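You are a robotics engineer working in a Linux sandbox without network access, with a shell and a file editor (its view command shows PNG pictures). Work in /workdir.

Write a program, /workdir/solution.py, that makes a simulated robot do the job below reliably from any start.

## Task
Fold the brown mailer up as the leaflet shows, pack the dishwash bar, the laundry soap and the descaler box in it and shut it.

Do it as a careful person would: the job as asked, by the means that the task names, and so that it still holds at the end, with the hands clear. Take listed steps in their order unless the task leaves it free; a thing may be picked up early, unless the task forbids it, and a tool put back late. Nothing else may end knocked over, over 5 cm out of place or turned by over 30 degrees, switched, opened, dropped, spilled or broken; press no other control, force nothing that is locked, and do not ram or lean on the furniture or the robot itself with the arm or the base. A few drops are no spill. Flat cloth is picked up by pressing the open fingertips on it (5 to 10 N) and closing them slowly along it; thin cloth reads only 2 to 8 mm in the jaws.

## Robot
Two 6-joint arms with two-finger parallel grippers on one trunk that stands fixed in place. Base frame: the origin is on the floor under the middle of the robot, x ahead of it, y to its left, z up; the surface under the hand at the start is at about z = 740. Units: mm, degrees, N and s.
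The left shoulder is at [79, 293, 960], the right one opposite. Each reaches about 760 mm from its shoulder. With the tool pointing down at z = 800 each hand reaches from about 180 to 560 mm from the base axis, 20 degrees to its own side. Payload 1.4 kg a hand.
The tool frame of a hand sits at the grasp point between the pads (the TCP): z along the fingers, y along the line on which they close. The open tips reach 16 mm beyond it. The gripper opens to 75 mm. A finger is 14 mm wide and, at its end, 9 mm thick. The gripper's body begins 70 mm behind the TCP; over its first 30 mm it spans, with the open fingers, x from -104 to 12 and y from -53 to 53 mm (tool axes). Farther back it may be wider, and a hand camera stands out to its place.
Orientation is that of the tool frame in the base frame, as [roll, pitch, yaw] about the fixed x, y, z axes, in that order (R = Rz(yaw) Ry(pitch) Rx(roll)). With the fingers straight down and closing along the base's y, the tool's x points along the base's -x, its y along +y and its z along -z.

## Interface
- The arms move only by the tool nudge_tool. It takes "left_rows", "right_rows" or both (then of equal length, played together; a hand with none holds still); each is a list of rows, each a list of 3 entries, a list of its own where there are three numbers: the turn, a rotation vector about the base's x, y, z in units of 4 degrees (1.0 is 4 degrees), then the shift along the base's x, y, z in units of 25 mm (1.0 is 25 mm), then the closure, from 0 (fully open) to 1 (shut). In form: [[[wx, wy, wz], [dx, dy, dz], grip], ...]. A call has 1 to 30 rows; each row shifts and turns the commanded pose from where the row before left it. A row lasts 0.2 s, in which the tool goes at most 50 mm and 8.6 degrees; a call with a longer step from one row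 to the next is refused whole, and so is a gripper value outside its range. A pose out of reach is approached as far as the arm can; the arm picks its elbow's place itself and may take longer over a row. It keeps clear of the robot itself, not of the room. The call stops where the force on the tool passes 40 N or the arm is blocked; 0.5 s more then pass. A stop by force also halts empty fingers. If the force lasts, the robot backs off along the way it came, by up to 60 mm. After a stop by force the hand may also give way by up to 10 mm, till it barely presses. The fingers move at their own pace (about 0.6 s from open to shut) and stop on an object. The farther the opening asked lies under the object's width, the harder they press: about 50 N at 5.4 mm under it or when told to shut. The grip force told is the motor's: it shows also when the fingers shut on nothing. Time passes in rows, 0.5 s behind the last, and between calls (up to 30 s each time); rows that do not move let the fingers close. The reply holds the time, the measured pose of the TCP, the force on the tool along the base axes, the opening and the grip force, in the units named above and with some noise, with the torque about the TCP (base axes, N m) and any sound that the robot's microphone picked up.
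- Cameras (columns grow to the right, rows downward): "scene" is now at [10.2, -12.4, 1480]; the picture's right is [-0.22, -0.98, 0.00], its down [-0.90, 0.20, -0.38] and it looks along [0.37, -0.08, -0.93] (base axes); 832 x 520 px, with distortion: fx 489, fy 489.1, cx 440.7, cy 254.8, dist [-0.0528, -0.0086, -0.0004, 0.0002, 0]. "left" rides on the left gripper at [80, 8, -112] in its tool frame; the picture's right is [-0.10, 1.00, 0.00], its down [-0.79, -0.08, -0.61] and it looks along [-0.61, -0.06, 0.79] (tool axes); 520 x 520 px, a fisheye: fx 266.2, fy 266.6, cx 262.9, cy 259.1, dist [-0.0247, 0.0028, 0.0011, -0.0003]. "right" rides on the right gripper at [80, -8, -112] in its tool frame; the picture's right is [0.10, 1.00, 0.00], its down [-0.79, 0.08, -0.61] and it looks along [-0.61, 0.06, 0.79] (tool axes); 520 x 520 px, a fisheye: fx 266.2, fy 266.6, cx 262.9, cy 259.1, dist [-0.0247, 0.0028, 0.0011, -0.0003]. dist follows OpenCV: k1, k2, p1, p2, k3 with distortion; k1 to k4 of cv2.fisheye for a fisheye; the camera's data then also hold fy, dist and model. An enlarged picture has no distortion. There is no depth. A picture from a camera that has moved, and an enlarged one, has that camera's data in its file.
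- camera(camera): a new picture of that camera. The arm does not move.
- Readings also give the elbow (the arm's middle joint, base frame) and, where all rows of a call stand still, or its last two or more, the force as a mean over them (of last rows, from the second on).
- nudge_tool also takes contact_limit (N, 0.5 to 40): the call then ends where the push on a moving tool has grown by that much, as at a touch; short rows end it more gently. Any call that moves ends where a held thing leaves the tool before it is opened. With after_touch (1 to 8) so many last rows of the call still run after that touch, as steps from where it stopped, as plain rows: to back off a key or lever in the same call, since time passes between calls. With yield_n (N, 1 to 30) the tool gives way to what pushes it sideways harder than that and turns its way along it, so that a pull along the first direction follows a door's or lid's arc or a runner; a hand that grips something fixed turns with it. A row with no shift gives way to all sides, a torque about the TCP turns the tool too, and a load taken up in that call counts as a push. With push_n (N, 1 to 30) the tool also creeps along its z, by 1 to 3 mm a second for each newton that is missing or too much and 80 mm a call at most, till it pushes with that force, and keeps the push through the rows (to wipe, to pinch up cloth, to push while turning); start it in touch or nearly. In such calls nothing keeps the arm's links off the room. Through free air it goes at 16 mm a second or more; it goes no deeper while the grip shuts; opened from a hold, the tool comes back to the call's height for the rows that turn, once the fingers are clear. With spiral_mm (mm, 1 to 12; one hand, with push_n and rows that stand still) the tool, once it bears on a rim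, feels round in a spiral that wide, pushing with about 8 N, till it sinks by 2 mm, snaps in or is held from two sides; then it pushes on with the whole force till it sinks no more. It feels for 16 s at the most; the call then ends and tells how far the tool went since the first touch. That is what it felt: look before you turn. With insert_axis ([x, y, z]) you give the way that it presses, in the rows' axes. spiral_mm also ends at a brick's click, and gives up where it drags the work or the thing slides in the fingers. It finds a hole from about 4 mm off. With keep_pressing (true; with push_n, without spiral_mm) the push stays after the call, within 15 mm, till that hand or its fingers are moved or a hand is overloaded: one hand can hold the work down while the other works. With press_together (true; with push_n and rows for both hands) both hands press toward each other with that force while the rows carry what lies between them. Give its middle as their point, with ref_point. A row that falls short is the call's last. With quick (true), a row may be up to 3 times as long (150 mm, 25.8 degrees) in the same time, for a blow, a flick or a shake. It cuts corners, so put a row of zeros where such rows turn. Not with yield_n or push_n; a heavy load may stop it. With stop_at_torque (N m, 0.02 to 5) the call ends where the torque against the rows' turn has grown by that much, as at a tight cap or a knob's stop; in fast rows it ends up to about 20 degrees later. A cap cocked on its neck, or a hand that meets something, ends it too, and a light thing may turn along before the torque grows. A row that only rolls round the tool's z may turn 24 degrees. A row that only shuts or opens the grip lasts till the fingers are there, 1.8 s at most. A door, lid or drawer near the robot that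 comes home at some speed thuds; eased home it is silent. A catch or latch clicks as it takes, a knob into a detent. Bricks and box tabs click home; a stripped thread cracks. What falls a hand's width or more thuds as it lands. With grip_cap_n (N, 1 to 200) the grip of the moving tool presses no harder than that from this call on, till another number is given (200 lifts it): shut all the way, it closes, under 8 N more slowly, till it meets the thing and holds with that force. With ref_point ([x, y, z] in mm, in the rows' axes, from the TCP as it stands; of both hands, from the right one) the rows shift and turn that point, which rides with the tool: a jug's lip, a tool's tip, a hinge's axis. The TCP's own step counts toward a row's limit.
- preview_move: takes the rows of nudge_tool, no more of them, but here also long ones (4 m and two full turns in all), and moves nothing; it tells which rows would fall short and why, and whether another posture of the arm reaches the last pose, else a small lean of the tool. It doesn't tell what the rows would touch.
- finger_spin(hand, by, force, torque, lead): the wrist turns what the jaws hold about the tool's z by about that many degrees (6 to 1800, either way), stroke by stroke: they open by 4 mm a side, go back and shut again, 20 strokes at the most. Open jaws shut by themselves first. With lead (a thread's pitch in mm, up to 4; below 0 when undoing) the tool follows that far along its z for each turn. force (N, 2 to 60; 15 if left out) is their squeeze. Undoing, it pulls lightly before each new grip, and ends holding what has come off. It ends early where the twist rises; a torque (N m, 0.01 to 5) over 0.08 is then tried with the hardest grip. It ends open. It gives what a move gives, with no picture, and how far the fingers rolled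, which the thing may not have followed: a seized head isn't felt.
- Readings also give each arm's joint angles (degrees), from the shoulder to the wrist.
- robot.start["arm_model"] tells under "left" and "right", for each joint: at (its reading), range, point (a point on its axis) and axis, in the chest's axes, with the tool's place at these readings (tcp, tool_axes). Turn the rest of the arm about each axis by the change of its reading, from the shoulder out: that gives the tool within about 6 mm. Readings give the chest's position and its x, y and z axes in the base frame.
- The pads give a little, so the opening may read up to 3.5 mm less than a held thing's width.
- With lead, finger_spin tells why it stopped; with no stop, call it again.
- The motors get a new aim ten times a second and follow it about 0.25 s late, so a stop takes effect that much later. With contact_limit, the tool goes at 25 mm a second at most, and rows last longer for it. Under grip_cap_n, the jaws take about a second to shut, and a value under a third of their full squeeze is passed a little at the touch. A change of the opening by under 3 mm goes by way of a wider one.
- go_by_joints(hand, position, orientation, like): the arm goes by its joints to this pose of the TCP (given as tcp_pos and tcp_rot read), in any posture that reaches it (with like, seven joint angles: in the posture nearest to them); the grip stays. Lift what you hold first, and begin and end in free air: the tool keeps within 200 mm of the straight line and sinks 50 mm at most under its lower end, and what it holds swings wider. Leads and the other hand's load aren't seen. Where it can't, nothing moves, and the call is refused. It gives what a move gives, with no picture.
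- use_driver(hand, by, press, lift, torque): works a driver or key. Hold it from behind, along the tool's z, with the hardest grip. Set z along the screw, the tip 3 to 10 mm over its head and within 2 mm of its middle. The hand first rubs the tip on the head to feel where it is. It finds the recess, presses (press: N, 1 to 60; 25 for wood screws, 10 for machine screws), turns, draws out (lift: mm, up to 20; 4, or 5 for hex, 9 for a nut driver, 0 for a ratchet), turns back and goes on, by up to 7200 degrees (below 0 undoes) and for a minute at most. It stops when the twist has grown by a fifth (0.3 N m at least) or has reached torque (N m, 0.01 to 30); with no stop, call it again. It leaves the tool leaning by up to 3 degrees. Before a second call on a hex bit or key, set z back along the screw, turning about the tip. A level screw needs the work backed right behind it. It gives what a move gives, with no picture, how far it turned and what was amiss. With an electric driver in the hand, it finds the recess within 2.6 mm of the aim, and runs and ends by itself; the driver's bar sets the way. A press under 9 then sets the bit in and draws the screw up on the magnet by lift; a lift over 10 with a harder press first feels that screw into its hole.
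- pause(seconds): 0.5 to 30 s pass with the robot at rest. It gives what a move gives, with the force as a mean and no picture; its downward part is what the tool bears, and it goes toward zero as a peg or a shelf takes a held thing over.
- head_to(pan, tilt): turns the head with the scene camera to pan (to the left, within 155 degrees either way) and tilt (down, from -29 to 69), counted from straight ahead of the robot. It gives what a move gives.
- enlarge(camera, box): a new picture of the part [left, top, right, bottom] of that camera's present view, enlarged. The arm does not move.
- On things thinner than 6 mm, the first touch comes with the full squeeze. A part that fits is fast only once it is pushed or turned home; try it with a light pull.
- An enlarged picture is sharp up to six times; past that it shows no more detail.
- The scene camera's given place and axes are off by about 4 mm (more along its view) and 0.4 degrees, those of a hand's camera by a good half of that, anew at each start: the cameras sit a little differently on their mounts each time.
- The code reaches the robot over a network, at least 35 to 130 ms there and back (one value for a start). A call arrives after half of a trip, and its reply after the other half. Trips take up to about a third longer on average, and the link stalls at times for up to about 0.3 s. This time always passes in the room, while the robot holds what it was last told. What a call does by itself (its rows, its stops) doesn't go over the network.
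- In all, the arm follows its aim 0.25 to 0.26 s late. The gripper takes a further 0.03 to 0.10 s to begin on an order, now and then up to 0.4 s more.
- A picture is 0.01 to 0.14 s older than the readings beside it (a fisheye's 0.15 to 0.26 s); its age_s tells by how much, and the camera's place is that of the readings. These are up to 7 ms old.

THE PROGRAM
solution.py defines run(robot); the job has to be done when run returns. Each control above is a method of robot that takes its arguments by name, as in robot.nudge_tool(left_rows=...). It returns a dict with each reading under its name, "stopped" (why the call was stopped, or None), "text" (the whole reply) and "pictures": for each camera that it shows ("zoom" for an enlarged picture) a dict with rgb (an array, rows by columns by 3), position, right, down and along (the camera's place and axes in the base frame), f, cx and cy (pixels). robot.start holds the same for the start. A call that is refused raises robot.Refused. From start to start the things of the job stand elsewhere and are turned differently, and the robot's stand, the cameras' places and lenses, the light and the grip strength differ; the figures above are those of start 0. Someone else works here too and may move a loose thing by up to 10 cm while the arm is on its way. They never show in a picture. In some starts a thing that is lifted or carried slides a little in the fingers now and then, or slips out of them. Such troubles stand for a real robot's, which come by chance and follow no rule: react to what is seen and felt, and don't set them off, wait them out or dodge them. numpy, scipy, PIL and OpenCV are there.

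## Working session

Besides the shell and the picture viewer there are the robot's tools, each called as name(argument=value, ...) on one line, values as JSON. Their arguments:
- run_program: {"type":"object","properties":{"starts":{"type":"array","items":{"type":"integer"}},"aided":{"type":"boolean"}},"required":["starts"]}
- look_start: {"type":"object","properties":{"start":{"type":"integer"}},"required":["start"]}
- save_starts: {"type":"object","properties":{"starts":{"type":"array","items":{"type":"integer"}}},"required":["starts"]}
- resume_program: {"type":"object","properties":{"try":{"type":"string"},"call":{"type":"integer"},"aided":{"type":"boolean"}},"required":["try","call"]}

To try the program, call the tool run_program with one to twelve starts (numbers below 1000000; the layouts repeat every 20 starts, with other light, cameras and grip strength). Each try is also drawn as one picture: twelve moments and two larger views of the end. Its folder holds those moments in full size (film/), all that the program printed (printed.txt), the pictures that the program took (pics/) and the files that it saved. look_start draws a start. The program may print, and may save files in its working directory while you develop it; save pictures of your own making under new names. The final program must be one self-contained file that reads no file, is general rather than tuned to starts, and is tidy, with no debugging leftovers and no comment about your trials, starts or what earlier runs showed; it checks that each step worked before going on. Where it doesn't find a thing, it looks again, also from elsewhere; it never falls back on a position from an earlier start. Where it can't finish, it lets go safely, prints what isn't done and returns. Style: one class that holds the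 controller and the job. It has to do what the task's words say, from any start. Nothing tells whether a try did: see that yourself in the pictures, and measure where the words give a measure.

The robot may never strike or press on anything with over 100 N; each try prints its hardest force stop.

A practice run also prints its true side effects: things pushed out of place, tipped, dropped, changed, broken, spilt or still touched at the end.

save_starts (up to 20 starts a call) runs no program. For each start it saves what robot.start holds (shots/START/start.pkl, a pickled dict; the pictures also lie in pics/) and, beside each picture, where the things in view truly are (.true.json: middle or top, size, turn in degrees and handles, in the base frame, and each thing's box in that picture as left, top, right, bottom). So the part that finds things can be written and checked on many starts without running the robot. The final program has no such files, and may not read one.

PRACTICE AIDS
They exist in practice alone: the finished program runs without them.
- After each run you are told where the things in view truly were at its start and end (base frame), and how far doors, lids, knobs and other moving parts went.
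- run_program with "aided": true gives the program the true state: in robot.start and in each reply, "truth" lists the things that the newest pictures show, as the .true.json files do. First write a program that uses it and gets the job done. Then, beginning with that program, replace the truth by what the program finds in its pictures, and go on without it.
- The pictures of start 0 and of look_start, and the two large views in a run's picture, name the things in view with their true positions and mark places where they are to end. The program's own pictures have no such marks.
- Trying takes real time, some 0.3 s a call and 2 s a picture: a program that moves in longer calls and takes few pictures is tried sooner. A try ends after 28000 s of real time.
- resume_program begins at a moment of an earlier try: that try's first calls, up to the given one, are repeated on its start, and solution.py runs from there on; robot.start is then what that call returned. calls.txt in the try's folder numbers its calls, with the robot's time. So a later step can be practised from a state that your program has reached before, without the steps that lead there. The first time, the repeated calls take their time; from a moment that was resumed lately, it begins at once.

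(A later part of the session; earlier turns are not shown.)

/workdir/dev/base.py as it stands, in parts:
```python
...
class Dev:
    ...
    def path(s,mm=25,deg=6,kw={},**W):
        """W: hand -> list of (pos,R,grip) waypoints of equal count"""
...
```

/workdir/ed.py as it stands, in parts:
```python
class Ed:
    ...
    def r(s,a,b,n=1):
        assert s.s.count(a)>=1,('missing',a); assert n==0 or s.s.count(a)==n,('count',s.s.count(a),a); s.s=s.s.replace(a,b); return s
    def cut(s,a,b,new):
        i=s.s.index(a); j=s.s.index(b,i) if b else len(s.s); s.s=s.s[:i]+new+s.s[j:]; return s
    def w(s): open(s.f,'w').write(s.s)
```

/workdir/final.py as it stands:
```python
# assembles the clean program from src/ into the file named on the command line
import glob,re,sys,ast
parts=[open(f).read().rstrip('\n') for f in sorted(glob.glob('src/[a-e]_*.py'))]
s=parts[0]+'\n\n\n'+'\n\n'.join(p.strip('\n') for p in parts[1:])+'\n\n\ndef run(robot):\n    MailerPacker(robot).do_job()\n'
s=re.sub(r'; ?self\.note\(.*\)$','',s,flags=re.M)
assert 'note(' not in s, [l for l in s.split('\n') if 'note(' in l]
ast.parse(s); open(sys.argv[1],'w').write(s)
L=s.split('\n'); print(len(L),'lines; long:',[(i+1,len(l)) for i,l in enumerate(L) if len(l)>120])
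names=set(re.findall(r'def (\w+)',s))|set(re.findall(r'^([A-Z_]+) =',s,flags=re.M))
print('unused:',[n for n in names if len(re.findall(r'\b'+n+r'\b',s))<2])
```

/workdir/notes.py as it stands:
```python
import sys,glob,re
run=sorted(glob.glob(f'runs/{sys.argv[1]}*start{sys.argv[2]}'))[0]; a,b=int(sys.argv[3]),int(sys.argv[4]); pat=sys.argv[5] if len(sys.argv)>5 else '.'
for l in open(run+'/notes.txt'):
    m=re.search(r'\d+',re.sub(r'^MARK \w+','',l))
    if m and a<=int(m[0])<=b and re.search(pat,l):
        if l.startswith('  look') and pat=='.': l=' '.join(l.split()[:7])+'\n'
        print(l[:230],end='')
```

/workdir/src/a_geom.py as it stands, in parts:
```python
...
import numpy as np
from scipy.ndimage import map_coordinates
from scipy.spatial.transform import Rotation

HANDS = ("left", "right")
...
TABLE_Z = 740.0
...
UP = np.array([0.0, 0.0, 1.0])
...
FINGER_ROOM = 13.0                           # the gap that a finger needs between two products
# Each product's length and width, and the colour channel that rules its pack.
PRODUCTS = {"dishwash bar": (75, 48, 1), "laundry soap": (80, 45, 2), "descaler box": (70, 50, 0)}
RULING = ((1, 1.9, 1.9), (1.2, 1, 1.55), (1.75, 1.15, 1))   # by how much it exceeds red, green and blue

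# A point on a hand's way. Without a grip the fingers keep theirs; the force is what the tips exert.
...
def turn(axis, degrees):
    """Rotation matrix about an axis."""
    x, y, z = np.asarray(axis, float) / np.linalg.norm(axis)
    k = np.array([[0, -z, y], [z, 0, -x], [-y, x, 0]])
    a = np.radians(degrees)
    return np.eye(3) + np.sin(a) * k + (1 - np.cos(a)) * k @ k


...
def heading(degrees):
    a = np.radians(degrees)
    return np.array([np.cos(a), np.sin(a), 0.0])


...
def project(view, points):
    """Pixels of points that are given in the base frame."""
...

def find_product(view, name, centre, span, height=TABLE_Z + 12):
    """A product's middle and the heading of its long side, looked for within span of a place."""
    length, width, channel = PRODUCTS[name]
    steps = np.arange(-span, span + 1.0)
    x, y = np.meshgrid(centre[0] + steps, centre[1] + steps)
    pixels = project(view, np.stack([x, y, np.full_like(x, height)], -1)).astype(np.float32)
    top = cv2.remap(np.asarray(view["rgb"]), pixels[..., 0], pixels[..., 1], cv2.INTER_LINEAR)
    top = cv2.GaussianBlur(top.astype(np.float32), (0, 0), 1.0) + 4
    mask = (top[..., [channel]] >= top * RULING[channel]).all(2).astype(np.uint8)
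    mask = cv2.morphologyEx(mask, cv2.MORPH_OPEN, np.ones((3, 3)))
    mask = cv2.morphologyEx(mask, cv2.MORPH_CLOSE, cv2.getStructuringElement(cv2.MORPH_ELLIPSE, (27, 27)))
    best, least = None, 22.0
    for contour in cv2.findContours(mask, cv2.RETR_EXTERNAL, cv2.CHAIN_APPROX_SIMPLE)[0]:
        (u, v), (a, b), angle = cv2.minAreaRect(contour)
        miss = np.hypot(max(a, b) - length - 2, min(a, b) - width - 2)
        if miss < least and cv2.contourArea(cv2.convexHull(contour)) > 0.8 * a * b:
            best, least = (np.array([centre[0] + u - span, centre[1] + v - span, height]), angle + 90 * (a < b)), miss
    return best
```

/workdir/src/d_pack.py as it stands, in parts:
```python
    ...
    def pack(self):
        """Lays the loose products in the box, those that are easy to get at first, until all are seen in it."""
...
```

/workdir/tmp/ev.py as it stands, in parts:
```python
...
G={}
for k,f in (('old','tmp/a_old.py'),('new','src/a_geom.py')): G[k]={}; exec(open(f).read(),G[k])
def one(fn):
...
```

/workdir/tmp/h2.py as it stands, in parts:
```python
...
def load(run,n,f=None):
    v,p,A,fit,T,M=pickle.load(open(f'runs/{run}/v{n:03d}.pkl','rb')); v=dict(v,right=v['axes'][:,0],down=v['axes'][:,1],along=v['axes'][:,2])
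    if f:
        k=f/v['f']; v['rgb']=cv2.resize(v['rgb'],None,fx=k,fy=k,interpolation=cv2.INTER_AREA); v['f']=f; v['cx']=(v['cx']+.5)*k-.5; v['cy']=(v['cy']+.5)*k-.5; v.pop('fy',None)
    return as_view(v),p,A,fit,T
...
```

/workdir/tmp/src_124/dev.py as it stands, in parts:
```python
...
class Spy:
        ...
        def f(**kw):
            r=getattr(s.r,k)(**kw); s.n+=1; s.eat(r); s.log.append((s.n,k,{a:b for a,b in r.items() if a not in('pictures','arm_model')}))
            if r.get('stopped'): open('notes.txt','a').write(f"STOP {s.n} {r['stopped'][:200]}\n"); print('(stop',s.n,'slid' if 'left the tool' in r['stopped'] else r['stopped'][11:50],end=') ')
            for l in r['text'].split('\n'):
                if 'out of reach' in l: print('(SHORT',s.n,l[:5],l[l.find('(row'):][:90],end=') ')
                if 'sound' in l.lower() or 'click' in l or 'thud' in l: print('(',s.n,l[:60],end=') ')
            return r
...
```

run_program(starts=[44,50,51,52,53,54], aided=true)

```text
start 44: the program ran to its end; ended at 951 s after 610 calls; force stops 0; side effects: none; picture: runs/128_start44/film.png
truly, at the start (base frame, mm): brown mailer middle [285.0, -275.0, 741.0], turned -74.0 degrees; dishwash bar middle [292.0, 187.0, 752.0], turned -98.0 degrees; brown mailer inside top [288.0, -273.0, 743.0], turned -74.0 degrees; laundry soap middle [377.0, 180.0, 752.0], turned -95.0 degrees; descaler box middle [462.0, 173.0, 752.0], turned -91.0 degrees; shelf divider middle [260.0, 347.0, 775.0], turned 0.0 degrees; shelf divider middle [310.0, 347.0, 775.0], turned 0.0 degrees; shelf divider middle [360.0, 347.0, 775.0], turned 0.0 degrees; bath cleaner card middle [196.0, 524.0, 778.0], turned -90.0 degrees; shelf divider middle [410.0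, 347.0, 775.0], turned 0.0 degrees; divider holder middle [360.0, 347.0, 750.0], turned -90.0 degrees; brown mailer left outer wall middle [246.0, -140.0, 741.0], turned to 0.0 degrees (shut 90.0, open 0.0); brown mailer left back ear middle [341.0, -118.0, 741.0], turned to 0.0 degrees (shut 90.0, open 0.0); brown mailer left wall top middle [237.0, -106.0, 741.0], turned to 0.0 degrees (shut 90.0, open 0.0); shelf divider middle [460.0, 347.0, 775.0], turned 0.0 degrees; brown mailer back wall middle [379.0, -248.0, 741.0], turned to -0.0 degrees (shut 90.0, open 0.0)
truly, at the end (base frame, mm): brown mailer middle [359.0, -84.0, 741.0], turned -114.0 degrees; dishwash bar middle [291.0, 18.0, 764.0], turned -90.0 degrees; brown mailer inside top [362.0, -85.0, 743.0], turned -114.0 degrees; laundry soap middle [377.0, 180.0, 752.0], turned -95.0 degrees; descaler box middle [462.0, 173.0, 752.0], turned -91.0 degrees; bath cleaner card middle [196.0, 524.0, 778.0], turned -90.0 degrees; shelf divider middle [260.0, 347.0, 775.0], turned 0.0 degrees; shelf divider middle [310.0, 347.0, 775.0], turned 0.0 degrees; shelf divider middle [360.0, 347.0, 775.0], turned 0.0 degrees; shelf divider middle [410.0, 347.0, 775.0], turned 0.0 degrees; divider holder middle [360.0, 347.0, 750.0], turned -90.0 degrees; shelf divider middle [460.0, 347.0, 775.0], turned 0.0 degrees; brown mailer right lid wing middle [435.0, -224.0, 846.0], turned to 90.3 degrees (shut 90.0, open 0.0); card holder middle [195.0, 692.0, 750.0], turned -90.0 degrees; brown mailer right wall top middle [316.0, -180.0, 805.0], turned to 81.6 degrees (shut 90.0, open 0.0); brown mailer right outer wall middle [315.0, -183.0, 773.0], turned to 89.6 degrees (shut 90.0, open 0.0)
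truly, parts that move: brown mailer left outer wall turns from 90 (shut) to 0 (open) degrees: 0 at the start, 0 to 90.4 on the way, 89.6 at the end; brown mailer left back ear turns from 90 (shut) to 0 (open) degrees: 0 at the start, -26.9 to 152.3 on the way, 89.6 at the end; brown mailer left wall top turns from 90 (shut) to 0 (open) degrees: 0 at the start, 0 to 99.2 on the way, 93.9 at the end; brown mailer back wall turns from 90 (shut) to 0 (open) degrees: -0 at the start, -0 to 147.9 on the way, 87.1 at the end; brown mailer right front ear turns from 90 (shut) to 0 (open) degrees: -0 at the start, -26.1 to 153.3 on the way, 89.6 at the end; brown mailer right wall top turns from 90 (shut) to 0 (open) degrees: 0 at the start, -0.1 to 99.2 on the way, 81.6 at the end; brown mailer right inner wall turns from 90 (shut) to 0 (open) degrees: 0 at the start, -0.1 to 110.8 on the way, 97.7 at the end; brown mailer right outer wall turns from 90 (shut) to 0 (open) degrees: 0 at the start, 0 to 90.4 on the way, 89.6 at the end
(stop 333 slid) ( 341 heard: click, click) (stop 387 slid) (stop 388 slid) ( 401 heard: click, click) 
 DROP 422 dish at -104,-97,108 -> -81,-99,24/t90 
 425 packed ! slipped

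 468 packed ! the dishwash bar could not be taken

 514 packed ! the dishwash bar could not be taken

 560 packed ! the dishwash bar could not be taken

 606 packed ! the dishwash bar could not be taken
GAVE UP the dishwash bar could not be taken

start 50: the program ran to its end; ended at 864 s after 577 calls; force stops 1, the hardest at 40 N; side effects: none; picture: runs/128_start50/film.png
truly, at the start (base frame, mm): brown mailer middle [306.0, -153.0, 741.0], turned -72.0 degrees; dishwash bar middle [605.0, 286.0, 752.0], turned 83.0 degrees; brown mailer inside top [310.0, -152.0, 743.0], turned -72.0 degrees; laundry soap middle [520.0, 291.0, 752.0], turned 87.0 degrees; descaler box middle [435.0, 296.0, 752.0], turned 90.0 degrees; brown mailer left outer wall middle [264.0, -20.0, 741.0], turned to 0.0 degrees (shut 90.0, open 0.0); brown mailer left wall top middle [253.0, 13.0, 741.0], turned to 0.0 degrees (shut 90.0, open 0.0); brown mailer left front ear middle [173.0, -54.0, 741.0], turned to -0.0 degrees (shut 90.0, open 0.0); brown mailer left back ear middle [358.0, 4.0, 741.0], turned to 0.0 degrees (shut 90.0, open 0.0); brown mailer left inner wall middle [243.0, 46.0, 741.0], turned to 0.0 degrees (shut 90.0, open 0.0); brown mailer front wall middle [213.0, -183.0, 741.0], turned to 0.0 degrees (shut 90.0, open 0.0); brown mailer back wall middle [400.0, -124.0, 741.0], turned to -0.0 degrees (shut 90.0, open 0.0); picking tray middle [520.0, 291.0, 745.0], turned 87.0 degrees; shelf divider middle [360.0, 447.0, 775.0], turned 0.0 degrees; shelf divider middle [310.0, 447.0, 775.0], turned 0.0 degrees; shelf divider middle [410.0, 447.0, 775.0], turned 0.0 degrees
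truly, at the end (base frame, mm): brown mailer middle [343.0, -90.0, 741.0], turned -121.0 degrees; dishwash bar middle [318.0, -143.0, 751.0], turned -30.0 degrees; brown mailer inside top [347.0, -92.0, 743.0], turned -121.0 degrees; laundry soap middle [342.0, -100.0, 751.0], turned -30.0 degrees; descaler box middle [376.0, -41.0, 751.0], turned -31.0 degrees; shelf divider middle [310.0, 447.0, 775.0], turned 0.0 degrees; shelf divider middle [360.0, 447.0, 775.0], turned 0.0 degrees; shelf divider middle [410.0, 447.0, 775.0], turned 0.0 degrees; bath cleaner card middle [246.0, 624.0, 778.0], turned -90.0 degrees; divider holder middle [410.0, 447.0, 750.0], turned -90.0 degrees; shelf divider middle [460.0, 447.0, 775.0], turned 0.0 degrees; shelf divider middle [510.0, 447.0, 775.0], turned 0.0 degrees; brown mailer right wall top middle [289.0, -181.0, 804.0], turned to 91.4 degrees (shut 90.0, open 0.0); brown mailer right outer wall middle [287.0, -184.0, 773.0], turned to 89.5 degrees (shut 90.0, open 0.0); brown mailer right lid wing middle [299.0, -176.0, 779.0], turned to 93.7 degrees (shut 90.0, open 0.0); brown mailer right inner wall middle [291.0, -177.0, 773.0], turned to 88.0 degrees (shut 90.0, open 0.0)
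truly, parts that move: brown mailer left outer wall turns from 90 (shut) to 0 (open) degrees: 0 at the start, 0 to 90.5 on the way, 89.6 at the end; brown mailer left wall top turns from 90 (shut) to 0 (open) degrees: 0 at the start, 0 to 98.8 on the way, 80.8 at the end; brown mailer left front ear turns from 90 (shut) to 0 (open) degrees: -0 at the start, -27.9 to 163.7 on the way, 89.5 at the end; brown mailer left back ear turns from 90 (shut) to 0 (open) degrees: 0 at the start, -19.2 to 161.6 on the way, 89.6 at the end; brown mailer left inner wall turns from 90 (shut) to 0 (open) degrees: 0 at the start, 0 to 111.3 on the way, 98.5 at the end; brown mailer front wall turns from 90 (shut) to 0 (open) degrees: 0 at the start, 0 to 146.9 on the way, 84.8 at the end; brown mailer back wall turns from 90 (shut) to 0 (open) degrees: -0 at the start, -0.1 to 144.7 on the way, 85.1 at the end; brown mailer right inner wall turns from 90 (shut) to 0 (open) degrees: 0 at the start, 0 to 109.2 on the way, 88 at the end
(stop 163 row 11 (right hand): the force on the t) (stop 307 slid) ( 314 heard: click, click) (stop 362 slid) ( 374 heard: click, click) ( 393 heard: thud) 
 DROP 395 dish at -195,13,108 -> -195,28,8/t0 
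 399 packed ! slipped
( 435 heard: thud) 
 DROP 437 laun at -204,-19,110 -> -198,-7,8/t0 
 441 packed ! slipped
packed 59,11,11/t0 11,11,11/t0 -57,11,11/t0
[shut 577 92/97 87/85]

start 51: the program ran to its end; ended at 828 s after 558 calls; force stops 3, the hardest at 40 N; side effects: none; picture: runs/128_start51/film.png
truly, at the start (base frame, mm): brown mailer middle [285.0, -186.0, 741.0], turned -88.0 degrees; dishwash bar middle [494.0, 184.0, 752.0], turned 74.0 degrees; brown mailer inside top [289.0, -186.0, 743.0], turned -88.0 degrees; laundry soap middle [411.0, 202.0, 752.0], turned 78.0 degrees; descaler box middle [328.0, 220.0, 752.0], turned 81.0 degrees; picking tray middle [411.0, 202.0, 745.0], turned 78.0 degrees; brown mailer left outer wall middle [280.0, -46.0, 741.0], turned to 0.0 degrees (shut 90.0, open 0.0); brown mailer left wall top middle [278.0, -11.0, 741.0], turned to 0.0 degrees (shut 90.0, open 0.0); brown mailer left front ear middle [183.0, -55.0, 741.0], turned to -0.0 degrees (shut 90.0, open 0.0); shelf divider middle [360.0, 397.0, 775.0], turned 0.0 degrees; shelf divider middle [310.0, 397.0, 775.0], turned 0.0 degrees; brown mailer left inner wall middle [277.0, 23.0, 741.0], turned to 0.0 degrees (shut 90.0, open 0.0); shelf divider middle [410.0, 397.0, 775.0], turned 0.0 degrees; brown mailer left back ear middle [377.0, -47.0, 741.0], turned to 0.0 degrees (shut 90.0, open 0.0); brown mailer front wall middle [188.0, -190.0, 741.0], turned to 0.0 degrees (shut 90.0, open 0.0); shelf divider middle [460.0, 397.0, 775.0], turned 0.0 degrees
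truly, at the end (base frame, mm): brown mailer middle [326.0, -101.0, 741.0], turned -116.0 degrees; dishwash bar middle [297.0, -158.0, 751.0], turned -25.0 degrees; brown mailer inside top [330.0, -103.0, 743.0], turned -116.0 degrees; laundry soap middle [340.0, -46.0, 751.0], turned -37.0 degrees; descaler box middle [324.0, -106.0, 751.0], turned -26.0 degrees; shelf divider middle [310.0, 397.0, 775.0], turned 0.0 degrees; bath cleaner card middle [246.0, 574.0, 778.0], turned -90.0 degrees; shelf divider middle [360.0, 397.0, 775.0], turned 0.0 degrees; shelf divider middle [410.0, 397.0, 775.0], turned 0.0 degrees; divider holder middle [410.0, 397.0, 750.0], turned -90.0 degrees; shelf divider middle [460.0, 397.0, 775.0], turned 0.0 degrees; floor wash card middle [246.0, 686.0, 778.0], turned -90.0 degrees; shelf divider middle [510.0, 397.0, 775.0], turned 0.0 degrees; brown mailer right wall top middle [280.0, -196.0, 804.0], turned to 90.9 degrees (shut 90.0, open 0.0); brown mailer right outer wall middle [279.0, -199.0, 773.0], turned to 89.5 degrees (shut 90.0, open 0.0); card holder middle [245.0, 742.0, 750.0], turned -90.0 degrees
truly, parts that move: brown mailer left outer wall turns from 90 (shut) to 0 (open) degrees: 0 at the start, 0 to 90.5 on the way, 89.6 at the end; brown mailer left wall top turns from 90 (shut) to 0 (open) degrees: 0 at the start, 0 to 99.4 on the way, 80.7 at the end; brown mailer left front ear turns from 90 (shut) to 0 (open) degrees: -0 at the start, -28.6 to 153.7 on the way, 89.6 at the end; brown mailer left inner wall turns from 90 (shut) to 0 (open) degrees: 0 at the start, 0 to 112.5 on the way, 98.6 at the end; brown mailer left back ear turns from 90 (shut) to 0 (open) degrees: 0 at the start, -18.2 to 156.2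 on the way, 89.6 at the end; brown mailer front wall turns from 90 (shut) to 0 (open) degrees: 0 at the start, 0 to 147.3 on the way, 86.5 at the end; brown mailer right inner wall turns from 90 (shut) to 0 (open) degrees: 0 at the start, -0.1 to 113.6 on the way, 88.5 at the end; brown mailer right wall top turns from 90 (shut) to 0 (open) degrees: 0 at the start, -0.1 to 98.7 on the way, 90.9 at the end
(stop 86 row 2 (right hand): the force on the to) (stop 191 row 9 (right hand): the force on the to) (stop 192 row 9 (right hand): the force on the to) (stop 337 slid) ( 345 heard: click, click) (stop 390 slid) (stop 392 slid) ( 405 heard: click, click) 
 DROP 426 dish at 60,-6,113 -> 70,-10,11/t0 
 430 packed ! slipped

 DROP 446 laun at -89,-19,113 -> -44,-20,11/t180 
 449 packed ! slipped
packed 75,-8,11/t0 -45,-17,11/t180 17,-6,11/t0
[shut 558 92/96 87/86]

start 52: the program ran to its end; ended at 886 s after 617 calls; force stops 0; side effects: none; picture: runs/128_start52/film.png
truly, at the start (base frame, mm): brown mailer middle [376.0, -54.0, 741.0], turned -97.0 degrees; dishwash bar middle [590.0, 146.0, 752.0], turned 8.0 degrees; brown mailer inside top [380.0, -55.0, 743.0], turned -97.0 degrees; laundry soap middle [572.0, 230.0, 752.0], turned 12.0 degrees; descaler box middle [555.0, 313.0, 752.0], turned 15.0 degrees; brown mailer front wall middle [279.0, -42.0, 741.0], turned to 0.0 degrees (shut 90.0, open 0.0); brown mailer right front ear middle [263.0, -176.0, 741.0], turned to -0.0 degrees (shut 90.0, open 0.0); bath cleaner card middle [296.0, 624.0, 778.0], turned -90.0 degrees; shelf divider middle [360.0, 447.0, 775.0], turned 0.0 degrees; brown mailer left front ear middle [298.0, 92.0, 741.0], turned to -0.0 degrees (shut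 90.0, open 0.0); brown mailer right outer wall middle [358.0, -193.0, 741.0], turned to 0.0 degrees (shut 90.0, open 0.0); brown mailer left outer wall middle [394.0, 85.0, 741.0], turned to 0.0 degrees (shut 90.0, open 0.0); brown mailer right wall top middle [354.0, -228.0, 741.0], turned to 0.0 degrees (shut 90.0, open 0.0); shelf divider middle [410.0, 447.0, 775.0], turned 0.0 degrees; brown mailer back wall middle [474.0, -67.0, 741.0], turned to -0.0 degrees (shut 90.0, open 0.0); brown mailer left wall top middle [399.0, 119.0, 741.0], turned to 0.0 degrees (shut 90.0, open 0.0)
truly, at the end (base frame, mm): brown mailer middle [338.0, -95.0, 741.0], turned -116.0 degrees; dishwash bar middle [391.0, -50.0, 751.0], turned -28.0 degrees; brown mailer inside top [342.0, -97.0, 743.0], turned -116.0 degrees; laundry soap middle [311.0, -157.0, 751.0], turned -22.0 degrees; descaler box middle [335.0, -95.0, 751.0], turned -26.0 degrees; shelf divider middle [360.0, 447.0, 775.0], turned 0.0 degrees; bath cleaner card middle [296.0, 624.0, 778.0], turned -90.0 degrees; shelf divider middle [410.0, 447.0, 775.0], turned 0.0 degrees; shelf divider middle [460.0, 447.0, 775.0], turned 0.0 degrees; divider holder middle [460.0, 447.0, 750.0], turned -90.0 degrees; shelf divider middle [510.0, 447.0, 775.0], turned 0.0 degrees; floor wash card middle [296.0, 736.0, 778.0], turned -90.0 degrees; brown mailer right wall top middle [292.0, -190.0, 805.0], turned to 90.4 degrees (shut 90.0, open 0.0); shelf divider middle [560.0, 447.0, 775.0], turned 0.0 degrees; brown mailer right outer wall middle [290.0, -193.0, 773.0], turned to 89.6 degrees (shut 90.0, open 0.0); brown mailer right lid wing middle [298.0, -183.0, 779.0], turned to 91.8 degrees (shut 90.0, open 0.0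)
truly, parts that move: brown mailer front wall turns from 90 (shut) to 0 (open) degrees: 0 at the start, 0 to 146.9 on the way, 88.3 at the end; brown mailer right front ear turns from 90 (shut) to 0 (open) degrees: -0 at the start, -27.9 to 151.5 on the way, 89.6 at the end; brown mailer left front ear turns from 90 (shut) to 0 (open) degrees: -0 at the start, -27.9 to 161.9 on the way, 89.6 at the end; brown mailer right outer wall turns from 90 (shut) to 0 (open) degrees: 0 at the start, 0 to 90.4 on the way, 89.6 at the end; brown mailer left outer wall turns from 90 (shut) to 0 (open) degrees: 0 at the start, 0 to 90.5 on the way, 89.6 at the end; brown mailer right wall top turns from 90 (shut) to 0 (open) degrees: 0 at the start, -0.1 to 99.1 on the way, 90.4 at the end; brown mailer back wall turns from 90 (shut) to 0 (open) degrees: -0 at the start, -0.1 to 150.9 on the way, 88.1 at the end; brown mailer left wall top turns from 90 (shut) to 0 (open) degrees: 0 at the start, 0 to 99.1 on the way, 81 at the end
( 335 heard: click, click) (stop 381 slid) ( 394 heard: click, click) 
 DROP 415 dish at -83,39,115 -> -62,16,40/t61 
 419 packed ! slipped

 DROP 435 laun at -102,10,109 -> -183,-13,8/t180 
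 439 packed ! slipped
(stop 452 slid) 
 456 packed ! slipped
packed -70,14,40/t63 67,-5,11/t180 1,-11,11/t0

 569 shut ! the left hand is held back
[shut 617 91/94 87/88]

start 53: the program ran to its end; ended at 1458 s after 1134 calls; force stops 0; side effects: none; picture: runs/128_start53/film.png
truly, at the start (base frame, mm): brown mailer middle [332.0, -106.0, 741.0], turned -83.0 degrees; dishwash bar middle [513.0, 208.0, 752.0], turned 72.0 degrees; brown mailer inside top [336.0, -106.0, 743.0], turned -83.0 degrees; laundry soap middle [431.0, 230.0, 752.0], turned 75.0 degrees; descaler box middle [349.0, 252.0, 752.0], turned 78.0 degrees; brown mailer front wall middle [235.0, -118.0, 741.0], turned to 0.0 degrees (shut 90.0, open 0.0); brown mailer left front ear middle [220.0, 16.0, 741.0], turned to -0.0 degrees (shut 90.0, open 0.0); brown mailer left outer wall middle [315.0, 33.0, 741.0], turned to 0.0 degrees (shut 90.0, open 0.0); brown mailer left wall top middle [311.0, 67.0, 741.0], turned to 0.0 degrees (shut 90.0, open 0.0); brown mailer left inner wall middle [307.0, 101.0, 741.0], turned to 0.0 degrees (shut 90.0, open 0.0); brown mailer back wall middle [430.0, -95.0, 741.0], turned to -0.0 degrees (shut 90.0, open 0.0); brown mailer left back ear middle [412.0, 39.0, 741.0], turned to 0.0 degrees (shut 90.0, open 0.0); picking tray middle [431.0, 230.0, 745.0], turned 75.0 degrees; shelf divider middle [310.0, 397.0, 775.0], turned 0.0 degrees; shelf divider middle [360.0, 397.0, 775.0], turned 0.0 degrees; brown mailer right front ear middle [252.0, -252.0, 741.0], turned to -0.0 degrees (shut 90.0, open 0.0)
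truly, at the end (base frame, mm): brown mailer middle [355.0, -94.0, 741.0], turned -113.0 degrees; dishwash bar middle [398.0, 38.0, 764.0], turned -3.0 degrees; brown mailer inside top [358.0, -96.0, 743.0], turned -113.0 degrees; laundry soap middle [431.0, 230.0, 752.0], turned 75.0 degrees; descaler box middle [349.0, 252.0, 752.0], turned 78.0 degrees; shelf divider middle [310.0, 397.0, 775.0], turned 0.0 degrees; bath cleaner card middle [246.0, 574.0, 778.0], turned -90.0 degrees; shelf divider middle [360.0, 397.0, 775.0], turned 0.0 degrees; shelf divider middle [410.0, 397.0, 775.0], turned 0.0 degrees; divider holder middle [410.0, 397.0, 750.0], turned -90.0 degrees; shelf divider middle [460.0, 397.0, 775.0], turned 0.0 degrees; brown mailer right lid wing middle [431.0, -232.0, 848.0], turned to 90.1 degrees (shut 90.0, open 0.0); shelf divider middle [510.0, 397.0, 775.0], turned 0.0 degrees; brown mailer right wall top middle [314.0, -191.0, 805.0], turned to 87.1 degrees (shut 90.0, open 0.0); brown mailer right back ear middle [348.0, -206.0, 773.0], turned to 89.6 degrees (shut 90.0, open 0.0); brown mailer right outer wall middle [313.0, -194.0, 773.0], turned to 89.5 degrees (shut 90.0, open 0.0)
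truly, parts that move: brown mailer front wall turns from 90 (shut) to 0 (open) degrees: 0 at the start, 0 to 146.9 on the way, 86.7 at the end; brown mailer left front ear turns from 90 (shut) to 0 (open) degrees: -0 at the start, -27.9 to 152.8 on the way, 89.6 at the end; brown mailer left outer wall turns from 90 (shut) to 0 (open) degrees: 0 at the start, 0 to 90.4 on the way, 89.6 at the end; brown mailer left wall top turns from 90 (shut) to 0 (open) degrees: 0 at the start, 0 to 99.6 on the way, 93.8 at the end; brown mailer left inner wall turns from 90 (shut) to 0 (open) degrees: 0 at the start, 0 to 111.3 on the way, 85.6 at the end; brown mailer back wall turns from 90 (shut) to 0 (open) degrees: -0 at the start, -0.1 to 145.5 on the way, 88.4 at the end; brown mailer left back ear turns from 90 (shut) to 0 (open) degrees: 0 at the start, -21.1 to 154 on the way, 89.6 at the end; brown mailer right front ear turns from 90 (shut) to 0 (open) degrees: -0 at the start, -27.9 to 155.7 on the way, 89.6 at the end
(stop 309 slid) ( 317 heard: click, click) (stop 363 slid) ( 376 heard: click, click) 
 DROP 398 dish at -146,13,115 -> -148,-5,24/t90 
 401 packed ! slipped

 579 packed ! the dishwash bar could not be taken

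 762 packed ! the dishwash bar could not be taken

 945 packed ! the dishwash bar could not be taken

 1128 packed ! the dishwash bar could not be taken
GAVE UP the dishwash bar could not be taken

start 54: the program ran to its end; ended at 875 s after 591 calls; force stops 1, the hardest at 40 N; side effects: none; picture: runs/128_start54/film.png
truly, at the start (base frame, mm): brown mailer middle [324.0, -141.0, 741.0], turned -85.0 degrees; dishwash bar middle [511.0, 231.0, 752.0], turned 101.0 degrees; brown mailer inside top [328.0, -141.0, 743.0], turned -85.0 degrees; laundry soap middle [428.0, 210.0, 752.0], turned 104.0 degrees; descaler box middle [346.0, 189.0, 752.0], turned 107.0 degrees; picking tray middle [428.0, 210.0, 745.0], turned 104.0 degrees; shelf divider middle [360.0, 397.0, 775.0], turned 0.0 degrees; shelf divider middle [410.0, 397.0, 775.0], turned 0.0 degrees; shelf divider middle [310.0, 397.0, 775.0], turned 0.0 degrees; brown mailer left outer wall middle [312.0, -2.0, 741.0], turned to 0.0 degrees (shut 90.0, open 0.0); shelf divider middle [460.0, 397.0, 775.0], turned 0.0 degrees; brown mailer back wall middle [422.0, -133.0, 741.0], turned to -0.0 degrees (shut 90.0, open 0.0); brown mailer front wall middle [227.0, -150.0, 741.0], turned to 0.0 degrees (shut 90.0, open 0.0); divider holder middle [410.0, 397.0, 750.0], turned -90.0 degrees; brown mailer left wall top middle [309.0, 33.0, 741.0], turned to 0.0 degrees (shut 90.0, open 0.0); brown mailer left back ear middle [409.0, 2.0, 741.0], turned to 0.0 degrees (shut 90.0, open 0.0)
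truly, at the end (base frame, mm): brown mailer middle [346.0, -94.0, 741.0], turned -113.0 degrees; dishwash bar middle [326.0, -147.0, 751.0], turned 157.0 degrees; brown mailer inside top [350.0, -96.0, 743.0], turned -113.0 degrees; laundry soap middle [351.0, -96.0, 751.0], turned 159.0 degrees; descaler box middle [371.0, -38.0, 751.0], turned 157.0 degrees; bath cleaner card middle [246.0, 574.0, 778.0], turned -90.0 degrees; shelf divider middle [310.0, 397.0, 775.0], turned 0.0 degrees; shelf divider middle [360.0, 397.0, 775.0], turned 0.0 degrees; shelf divider middle [410.0, 397.0, 775.0], turned 0.0 degrees; floor wash card middle [246.0, 686.0, 778.0], turned -90.0 degrees; divider holder middle [410.0, 397.0, 750.0], turned -90.0 degrees; shelf divider middle [460.0, 397.0, 775.0], turned 0.0 degrees; shelf divider middle [510.0, 397.0, 775.0], turned 0.0 degrees; brown mailer right wall top middle [306.0, -191.0, 804.0], turned to 90.7 degrees (shut 90.0, open 0.0); brown mailer right outer wall middle [305.0, -194.0, 773.0], turned to 89.5 degrees (shut 90.0, open 0.0); card holder middle [245.0, 742.0, 750.0], turned -90.0 degrees
truly, parts that move: brown mailer left outer wall turns from 90 (shut) to 0 (open) degrees: 0 at the start, 0 to 90.5 on the way, 89.5 at the end; brown mailer back wall turns from 90 (shut) to 0 (open) degrees: -0 at the start, -0.1 to 151 on the way, 87 at the end; brown mailer front wall turns from 90 (shut) to 0 (open) degrees: 0 at the start, 0 to 145.2 on the way, 86.3 at the end; brown mailer left wall top turns from 90 (shut) to 0 (open) degrees: 0 at the start, 0 to 98.8 on the way, 87.1 at the end; brown mailer left back ear turns from 90 (shut) to 0 (open) degrees: 0 at the start, -37.2 to 159 on the way, 89.6 at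 the end; brown mailer right inner wall turns from 90 (shut) to 0 (open) degrees: 0 at the start, 0 to 111.3 on the way, 88.6 at the end; brown mailer right wall top turns from 90 (shut) to 0 (open) degrees: 0 at the start, 0 to 98.8 on the way, 90.7 at the end; brown mailer right front ear turns from 90 (shut) to 0 (open) degrees: -0 at the start, -24.3 to 157.3 on the way, 89.6 at the end
(stop 164 row 15 (right hand): the force on the t) ( 325 heard: click, click) (stop 370 slid) (stop 372 slid) ( 385 heard: click, click) 
 DROP 406 dish at -130,0,107 -> -185,40,8/t180 
 410 packed ! slipped

 DROP 448 laun at -170,-34,110 -> -168,-29,8/t0 
 452 packed ! slipped
packed 54,3,11/t180 -2,6,11/t0 -63,1,11/t0
[shut 591 92/95 87/87]
```

```bash
cd /workdir && python3 notes.py 128 53 398 470 | grep -v "^  look" | cut -c1-170 | head -12; python3 notes.py 128 44 422 470 | grep -v "^  look"| cut -c1-170 | head -8; cat tmp/m.py; for r in 53:400 44:424 52:417; do python3 - $r <<'E'
import sys,pickle,glob,os
s,n=sys.argv[1].split(':'); L=pickle.load(open(f'runs/128_start{s}/log.pkl','rb')); P=sorted(glob.glob(f'runs/128_start{s}/pics/*.png'))
C=[e[0] for e in L if e[1] in('camera','enlarge')]; print(s,len(P),len(C),[(c,os.path.basename(p)) for c,p in zip(C,P[3:]) if int(n)<=c<int(n)+12])
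E
done
```

```text
look 400 left 430 0.90 M 346,-105,-111
400 over l:52,-3,104 lag0,2,0 F1,3,-1 w0.1 M=(352,-105,-112,0)
401 ! slipped l:53,0,105 lag1,2,1 F-2,-3,0 w53.1 
419 lie -145,-16,109 -343,-52,7 -333,-136,10 
421 seen None 0 [60. 60.] l:-140,-13,55 lag5,3,3 F0,0,1 w75.0 lwt=93 liw=86 l=-70 M=(354,-102,-113,0)
441 seen None 0 [60. 60.] l:-144,-17,52 lag1,-1,-1 F0,-1,2 w75.0 M=(354,-99,-113,0)
461 seen None 0 [60. 60.] l:-145,-14,56 lag1,2,3 F-1,-1,1 w75.0 lwt=94 liw=85 M=(355,-97,-113,0)
look 424 left 422 0.93 M 353,-95,-112
424 over l:56,-4,105 lag1,0,1 F-2,-3,0 w0.0 l=-70
425 ! slipped l:57,-5,105 lag0,-1,0 F-1,0,-1 w53.3 
428 lie -80,-99,25 -259,-83,17 -283,-2,21 
430 seen None 0 [60. 60.] l:-81,-98,63 lag-1,1,11 F-1,-7,29 w74.3 lwt=94 liw=86
435 seen None 0 [60. 60.] l:-84,-99,64 lag-4,0,11 F0,-7,25 w74.5 lwt=95 liw=85
440 seen None 0 [60. 60.] l:-79,-98,54 lag1,1,1 F-1,-2,8 w74.6 M=(359,-88,-112,0)
445 seen None 0 [60. 60.] l:-82,-101,55 lag-2,-2,2 F0,-2,6 w74.8 M=(359,-86,-113,0)
import sys,glob
from PIL import Image
run=sorted(glob.glob(f'runs/{sys.argv[1]}*'))[0]; w=int(sys.argv[2]); ims=[Image.open(f'{run}/f{int(n):03d}.jpg') for n in sys.argv[3:]]
ims=[i.resize((w,int(w*i.height/i.width)),Image.LANCZOS) for i in ims]; c=min(3,len(ims)); H=max(i.height for i in ims)
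W=Image.new('RGB',(w*c,H*((len(ims)+c-1)//c)))
for k,i in enumerate(ims): W.paste(i,(k%c*w,k//c*H))
W.save('tmp/m.png')
53 367 364 [(400, '1129_left.png'), (404, '112_scene.png'), (406, '1131_left.png'), (409, '1134_scene.png')]
44 155 152 [(424, '465_left.png'), (428, '469_scene.png'), (430, '471_left.png'), (433, '474_scene.png'), (435, '476_left.png')]
52 107 104 [(417, '458_left.png'), (422, '463_scene.png'), (424, '465_left.png')]
```

```bash
cd /workdir && ls runs/128_start53/pics/*.png | xargs -n1 basename | sort -n | awk -F_ '$1>=438 && $1<=470' | tr '\n' ' '; python3 - <<'E'
from PIL import Image
import glob,os
def pic(s,n): return Image.open(glob.glob(f'runs/128_start{s}/pics/{n}_*.png')[0]).convert('RGB')
N=sorted(int(os.path.basename(p).split('_')[0]) for p in glob.glob('runs/128_start53/pics/*.png')); N=[n for n in N if n>440][:14]; print(N)
W=Image.new('RGB',(1260,840))
def sc(s,n): return pic(s,n).crop((190,170,450,430)).resize((420,420),Image.LANCZOS)
def hd(s,n): return pic(s,n).crop((60,60,460,460)).resize((420,420),Image.LANCZOS)
S=[n for n in N if glob.glob(f'runs/128_start53/pics/{n}_scene.png')]; Lf=[n for n in N if glob.glob(f'runs/128_start53/pics/{n}_left.png')]; print(S,Lf)
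for k,i in enumerate([sc(53,S[0]),sc(44,469),sc(52,463),hd(53,Lf[4]),hd(44,471),hd(52,458)]): W.paste(i,(k%3*420,k//3*420))
W.save('tmp/m.png')
E
```

```text
439_scene.png 441_left.png 445_scene.png 447_scene.png 450_scene.png 453_scene.png 456_left.png 458_left.png 460_left.png 462_left.png 465_scene.png 467_scene.png 470_scene.png [441, 445, 447, 450, 453, 456, 458, 460, 462, 465, 467, 470, 473, 476]
[445, 447, 450, 453, 465, 467, 470, 473] [441, 456, 458, 460, 462, 476]
```

View /workdir/tmp/m.png

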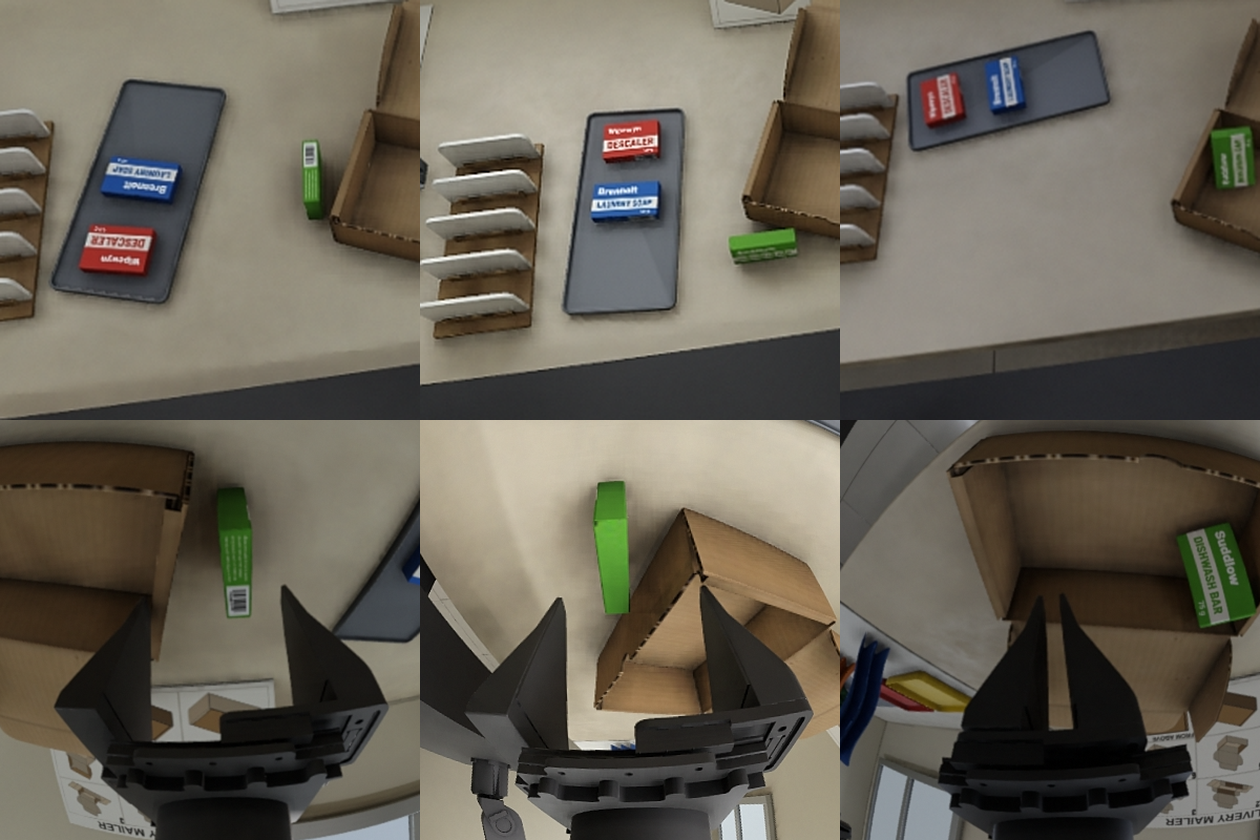

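```bash
cd /workdir && python3 - <<'E'
import pickle
L=pickle.load(open('runs/128_start53/log.pkl','rb'))
print({t['name']:t['size'] for e in L[:12] for t in e[2].get('truth',[]) if t['name'][:4] in('dish','laun','desc','pick')})
E
cat > tmp/e.py <<'E'
from ed import Ed
import re
Ed('src/a_geom.py').r('''from scipy.ndimage import map_coordinates
''','''from scipy.ndimage import map_coordinates
from scipy.optimize import least_squares
''').r('''# Each product's length and width, and the colour channel that rules its pack.
PRODUCTS = {"dishwash bar": (75, 48, 1), "laundry soap": (80, 45, 2), "descaler box": (70, 50, 0)}
RULING = ((1, 1.9, 1.9), (1.2, 1, 1.55), (1.75, 1.15, 1))   # by how much it exceeds red, green and blue
''','''
# A product's size, the colour channel that rules its pack, and by how much that exceeds red, green and blue.
Pack = namedtuple("Pack", "length width thickness channel ratios")
PRODUCTS = {"dishwash bar": Pack(75, 48, 17, 1, (1.2, 1, 1.55)),
            "laundry soap": Pack(80, 45, 17, 2, (1.75, 1.15, 1)),
            "descaler box": Pack(70, 50, 17, 0, (1, 1.9, 1.9))}
''').cut('def find_product(',None,'''def fit_block(eye, outline, size, start):
    """Fits the silhouette of an upright block to an outline on a level plane.

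    Start holds guesses for its middle, whose height is kept, and its heading. Gives both, and the mean miss.
    """
    compass = np.array([heading(degrees) for degrees in range(0, 360, 15)]).T
    corners = (np.indices((2, 2, 2)).reshape(3, -1).T - 0.5) * size

    def miss(x):
        sight = corners @ turn(UP, x[2]).T + [x[0], x[1], start[2]] - eye
        silhouette = eye + sight * (outline[0, 2] - eye[2]) / sight[:, 2:]
        return (silhouette @ compass).max(0) - (outline @ compass).max(0)

    fit = least_squares(miss, [start[0], start[1], start[3]], xtol=1e-3, ftol=1e-3)
    return np.array([*fit.x[:2], start[2]]), fit.x[2], np.sqrt(np.mean(fit.fun**2))


def find_product(view, name, centre, span):
    """A product's middle and the heading of its long side, looked for within span of a place.

    It may lie flat or, after a fall, stand on its long edge.
    """
    length, width, thickness, channel, ratios = PRODUCTS[name]
    steps, height = np.arange(-span, span + 1.0), TABLE_Z + 12
    x, y = np.meshgrid(centre[0] + steps, centre[1] + steps)
    plane = np.stack([x, y, np.full_like(x, height)], -1)
    pixels = project(view, plane).astype(np.float32)
    top = cv2.remap(np.asarray(view["rgb"]), pixels[..., 0], pixels[..., 1], cv2.INTER_LINEAR)
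    top = cv2.GaussianBlur(top.astype(np.float32), (0, 0), 1.0) + 4
    mask = (top[..., [channel]] >= top * ratios).all(2).astype(np.uint8)
    mask = cv2.morphologyEx(mask, cv2.MORPH_OPEN, np.ones((3, 3)))
    mask = cv2.morphologyEx(mask, cv2.MORPH_CLOSE, cv2.getStructuringElement(cv2.MORPH_ELLIPSE, (27, 27)))
    fits = []
    for contour in cv2.findContours(mask, cv2.RETR_EXTERNAL, cv2.CHAIN_APPROX_SIMPLE)[0]:
        _, (a, b), angle = cv2.minAreaRect(contour)
        if max(a, b) < 50 or cv2.contourArea(cv2.convexHull(contour)) < 0.75 * a * b:
            continue
        outline = plane[contour[:, 0, 1], contour[:, 0, 0]]
        for size, middle, strictness in (((length, width, thickness), height, 1),
                                         ((length, thickness, width), TABLE_Z + width / 2, 2.5)):
            start = (*outline[:, :2].mean(0), middle, angle + 90 * (a < b))
            place, turned, miss = fit_block(view["position"], outline, size, start)
            fits.append((strictness * miss, place, turned))
    miss, *best = min(fits, key=lambda fit: fit[0], default=(np.inf,))
    return tuple(best) if miss < 7 else None
''').w()
s=open('src/d_pack.py').read(); s=re.sub(r'(PRODUCTS\[(?:name|self\.carried\[0\])\])\[1\]',r'\1.width',s); open('src/d_pack.py','w').write(s)
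E
python3 tmp/e.py; python3 final.py tmp/clean.py
cat > tmp/fp.py <<'E'
import runpy,pickle,glob,os,json,sys,numpy as np,cv2
N=runpy.run_path('tmp/clean.py')['run'].__globals__; O=runpy.run_path('tmp/final_v1.py')['run'].__globals__
fb=N['fit_block']; log=[]
def spy(*a): r=fb(*a); log.append(r); return r
N['fit_block']=spy; out=[]
for run in sys.argv[1:]:
    L=pickle.load(open(f'{run}/log.pkl','rb')); P=sorted(glob.glob(f'{run}/pics/*.png'),key=lambda p:int(os.path.basename(p).split('_')[0]))[3:]
    C=[e for e in L if e[1] in('camera','enlarge')]; assert len(C)==len(P)
    M={l.split()[1]:int(l.split()[2]) for l in open(run+'/notes.txt') if l.startswith('MARK')}; T={}
    for e,p in zip(C,P):
        T.update({t['name']:t for t in e[2].get('truth',[])})
        if e[1]!='camera' or 'right' in p or not(e[0]<5 or M['left']<e[0]<M.get('packed',M['left']+70)): continue
        pic=json.load(open(p[:-3]+'json')); pic['rgb']=cv2.imread(p)[...,::-1].copy(); v=N['as_view'](pic); scene='scene' in p
        for n in N['PRODUCTS']:
            if n not in T: continue
            t=np.array(T[n]['centre']); a=((450,50),420) if scene else (t,150)
            if t[2]>800: continue
            log.clear(); f=N['find_product'](v,n,*a); o=O['find_product'](v,n,*a)
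            out.append(dict(run=run,call=e[0],scene=scene,name=n,true=t,yaw=T[n]['yaw'],tilt=T[n].get('tilt'),new=f,old=o,fits=list(log),eye=v['position']))
pickle.dump(out,open(f'tmp/fp_{os.path.basename(sys.argv[1])[:3]}.pkl','wb'))
E
export OMP_NUM_THREADS=1 OPENBLAS_NUM_THREADS=1; time (python3 tmp/fp.py runs/128_* & python3 tmp/fp.py runs/124_*; wait)
cat > tmp/fq.py <<'E'
import pickle,numpy as np,glob
D=sum((pickle.load(open(f,'rb')) for f in glob.glob('tmp/fp_*.pkl')),[]); da=lambda a,b:(a-b+90)%180-90
for sc in(True,False):
    E=[d for d in D if d['scene']==sc and d['tilt'] in(0,180,None)]; B=[d for d in E if d['new'] and d['old']]
    print('scene' if sc else 'hand',len(E),'both',len(B),'old only',sum(bool(d['old'] and not d['new']) for d in E),'new only',sum(bool(d['new'] and not d['old']) for d in E),'called standing',sum(bool(d['new'] and d['new'][0][2]>758) for d in E))
    print(' new-old mm',np.percentile([np.linalg.norm(d['new'][0]-d['old'][0]) for d in B],[50,90,100]).round(1),'angle err new/old',[np.percentile([abs(da(d[k][1],d['yaw'])) for d in B],[50,90,100]).round(1) for k in('new','old')],'pos err',[np.percentile([np.linalg.norm((d[k][0]-d['true'])[:2]) for d in B],[50,90,100]).round(1) for k in('new','old')])
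    print(' miss',np.percentile([min(f[2] for f in d['fits'] if f[0][2]<758) for d in B],[50,90,100]).round(1))
    print(' other blobs',np.sort([f[2]*(2.5 if f[0][2]>758 else 1) for d in E for f in d['fits'] if np.linalg.norm((f[0]-d['true'])[:2])>60])[:8].round(1))
for d in D:
    if d['tilt'] not in(0,180,None): print(d['run'][-2:],d['call'],'S' if d['scene'] else 'H',d['tilt'],d['new'] and ((d['new'][0]-d['true']).round().tolist(),round(da(d['new'][1],d['yaw']))),[round(float(f[2]),1) for f in d['fits'] if np.linalg.norm((f[0]-d['true'])[:2])<60],end=' | ') if d['call']<442 else 0
E
python3 tmp/fq.py
```

```text
{'dishwash bar': [75.0, 48.0, 17.0], 'laundry soap': [80.0, 45.0, 16.0], 'descaler box': [70.0, 50.0, 16.0]}
1776 lines; long: []
unused: ['run', '__init__']
scene 322 both 314 old only 1 new only 0 called standing 0
 new-old mm [0.6 1.1 5.3] angle err new/old [array([0.7, 1.8, 9. ]), array([0.4, 1. , 2.7])] pos err [array([ 6.3, 12.4, 18. ]), array([ 6. , 12.7, 19. ])]
 miss [2.6 4.  6.9]
 other blobs []
hand 269 both 132 old only 8 new only 7 called standing 0
 new-old mm [3.3 4.3 4.9] angle err new/old [array([1.3, 3.1, 5.2]), array([1.4, 2.8, 5.2])] pos err [array([ 8. , 23.8, 43.7]), array([ 8.5, 22.1, 45.6])]
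 miss [2.7 5.1 6.8]
 other blobs [22.6 23.4 45.9 59.6 63.5 65.9]
44 422 S 90 None [9.3, 3.5] | 44 424 H 90 None [] | 44 428 S 90 None [9.5, 3.6] | 44 430 H 90 ([-5.0, -0.0, 0.0], 3) [10.0, 2.2] | 44 433 S 90 None [9.4, 3.5] | 44 435 H 90 ([-4.0, -2.0, 0.0], 3) [10.5, 1.8] | 44 438 S 90 None [9.5, 3.6] | 44 440 H 90 ([-4.0, -5.0, 0.0], 3) [11.6, 1.1] | 52 415 S 61 ([20.0, 4.0, -28.0], -3) [1.0, 8.6] | 52 417 H 61 None [20.1, 15.1] | 52 422 S 61 ([20.0, 4.0, -28.0], -3) [1.0, 8.5] | 52 424 H 61 None [] | 52 435 S 60 ([19.0, 4.0, -28.0], -3) [1.2, 8.5] | 52 437 H 60 None [21.4, 15.7] | 53 398 S 90 None [15.1, 11.6] | 53 400 H 90 None [] | 53 404 S 90 None [15.8, 12.5] | 53 406 S 90 None [16.5, 13.3] | 53 409 S 90 None [16.2, 13.2] | 53 412 S 90 None [12.9, 8.4] | 53 415 H 90 None [] | 53 417 H 90 None [15.3, 11.7] | 53 419 H 90 ([13.0, -20.0, -12.0], -6) [4.9, 3.0] | 53 421 H 90 None [10.4, 14.1] | 53 424 S 90 None [15.7, 12.0] | 53 426 S 90 None [16.8, 13.8] | 53 429 S 90 None [16.3, 13.2] | 53 432 S 90 None [13.5, 8.8] | 53 435 H 90 None [] | 53 437 H 90 None [16.1, 12.5] | 53 439 H 90 ([13.0, -20.0, -12.0], -6) [4.9, 2.9] | 53 441 H 90 None [9.4, 13.1] | 
real	0m39.350s
user	0m59.158s
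sys	0m11.056s
```

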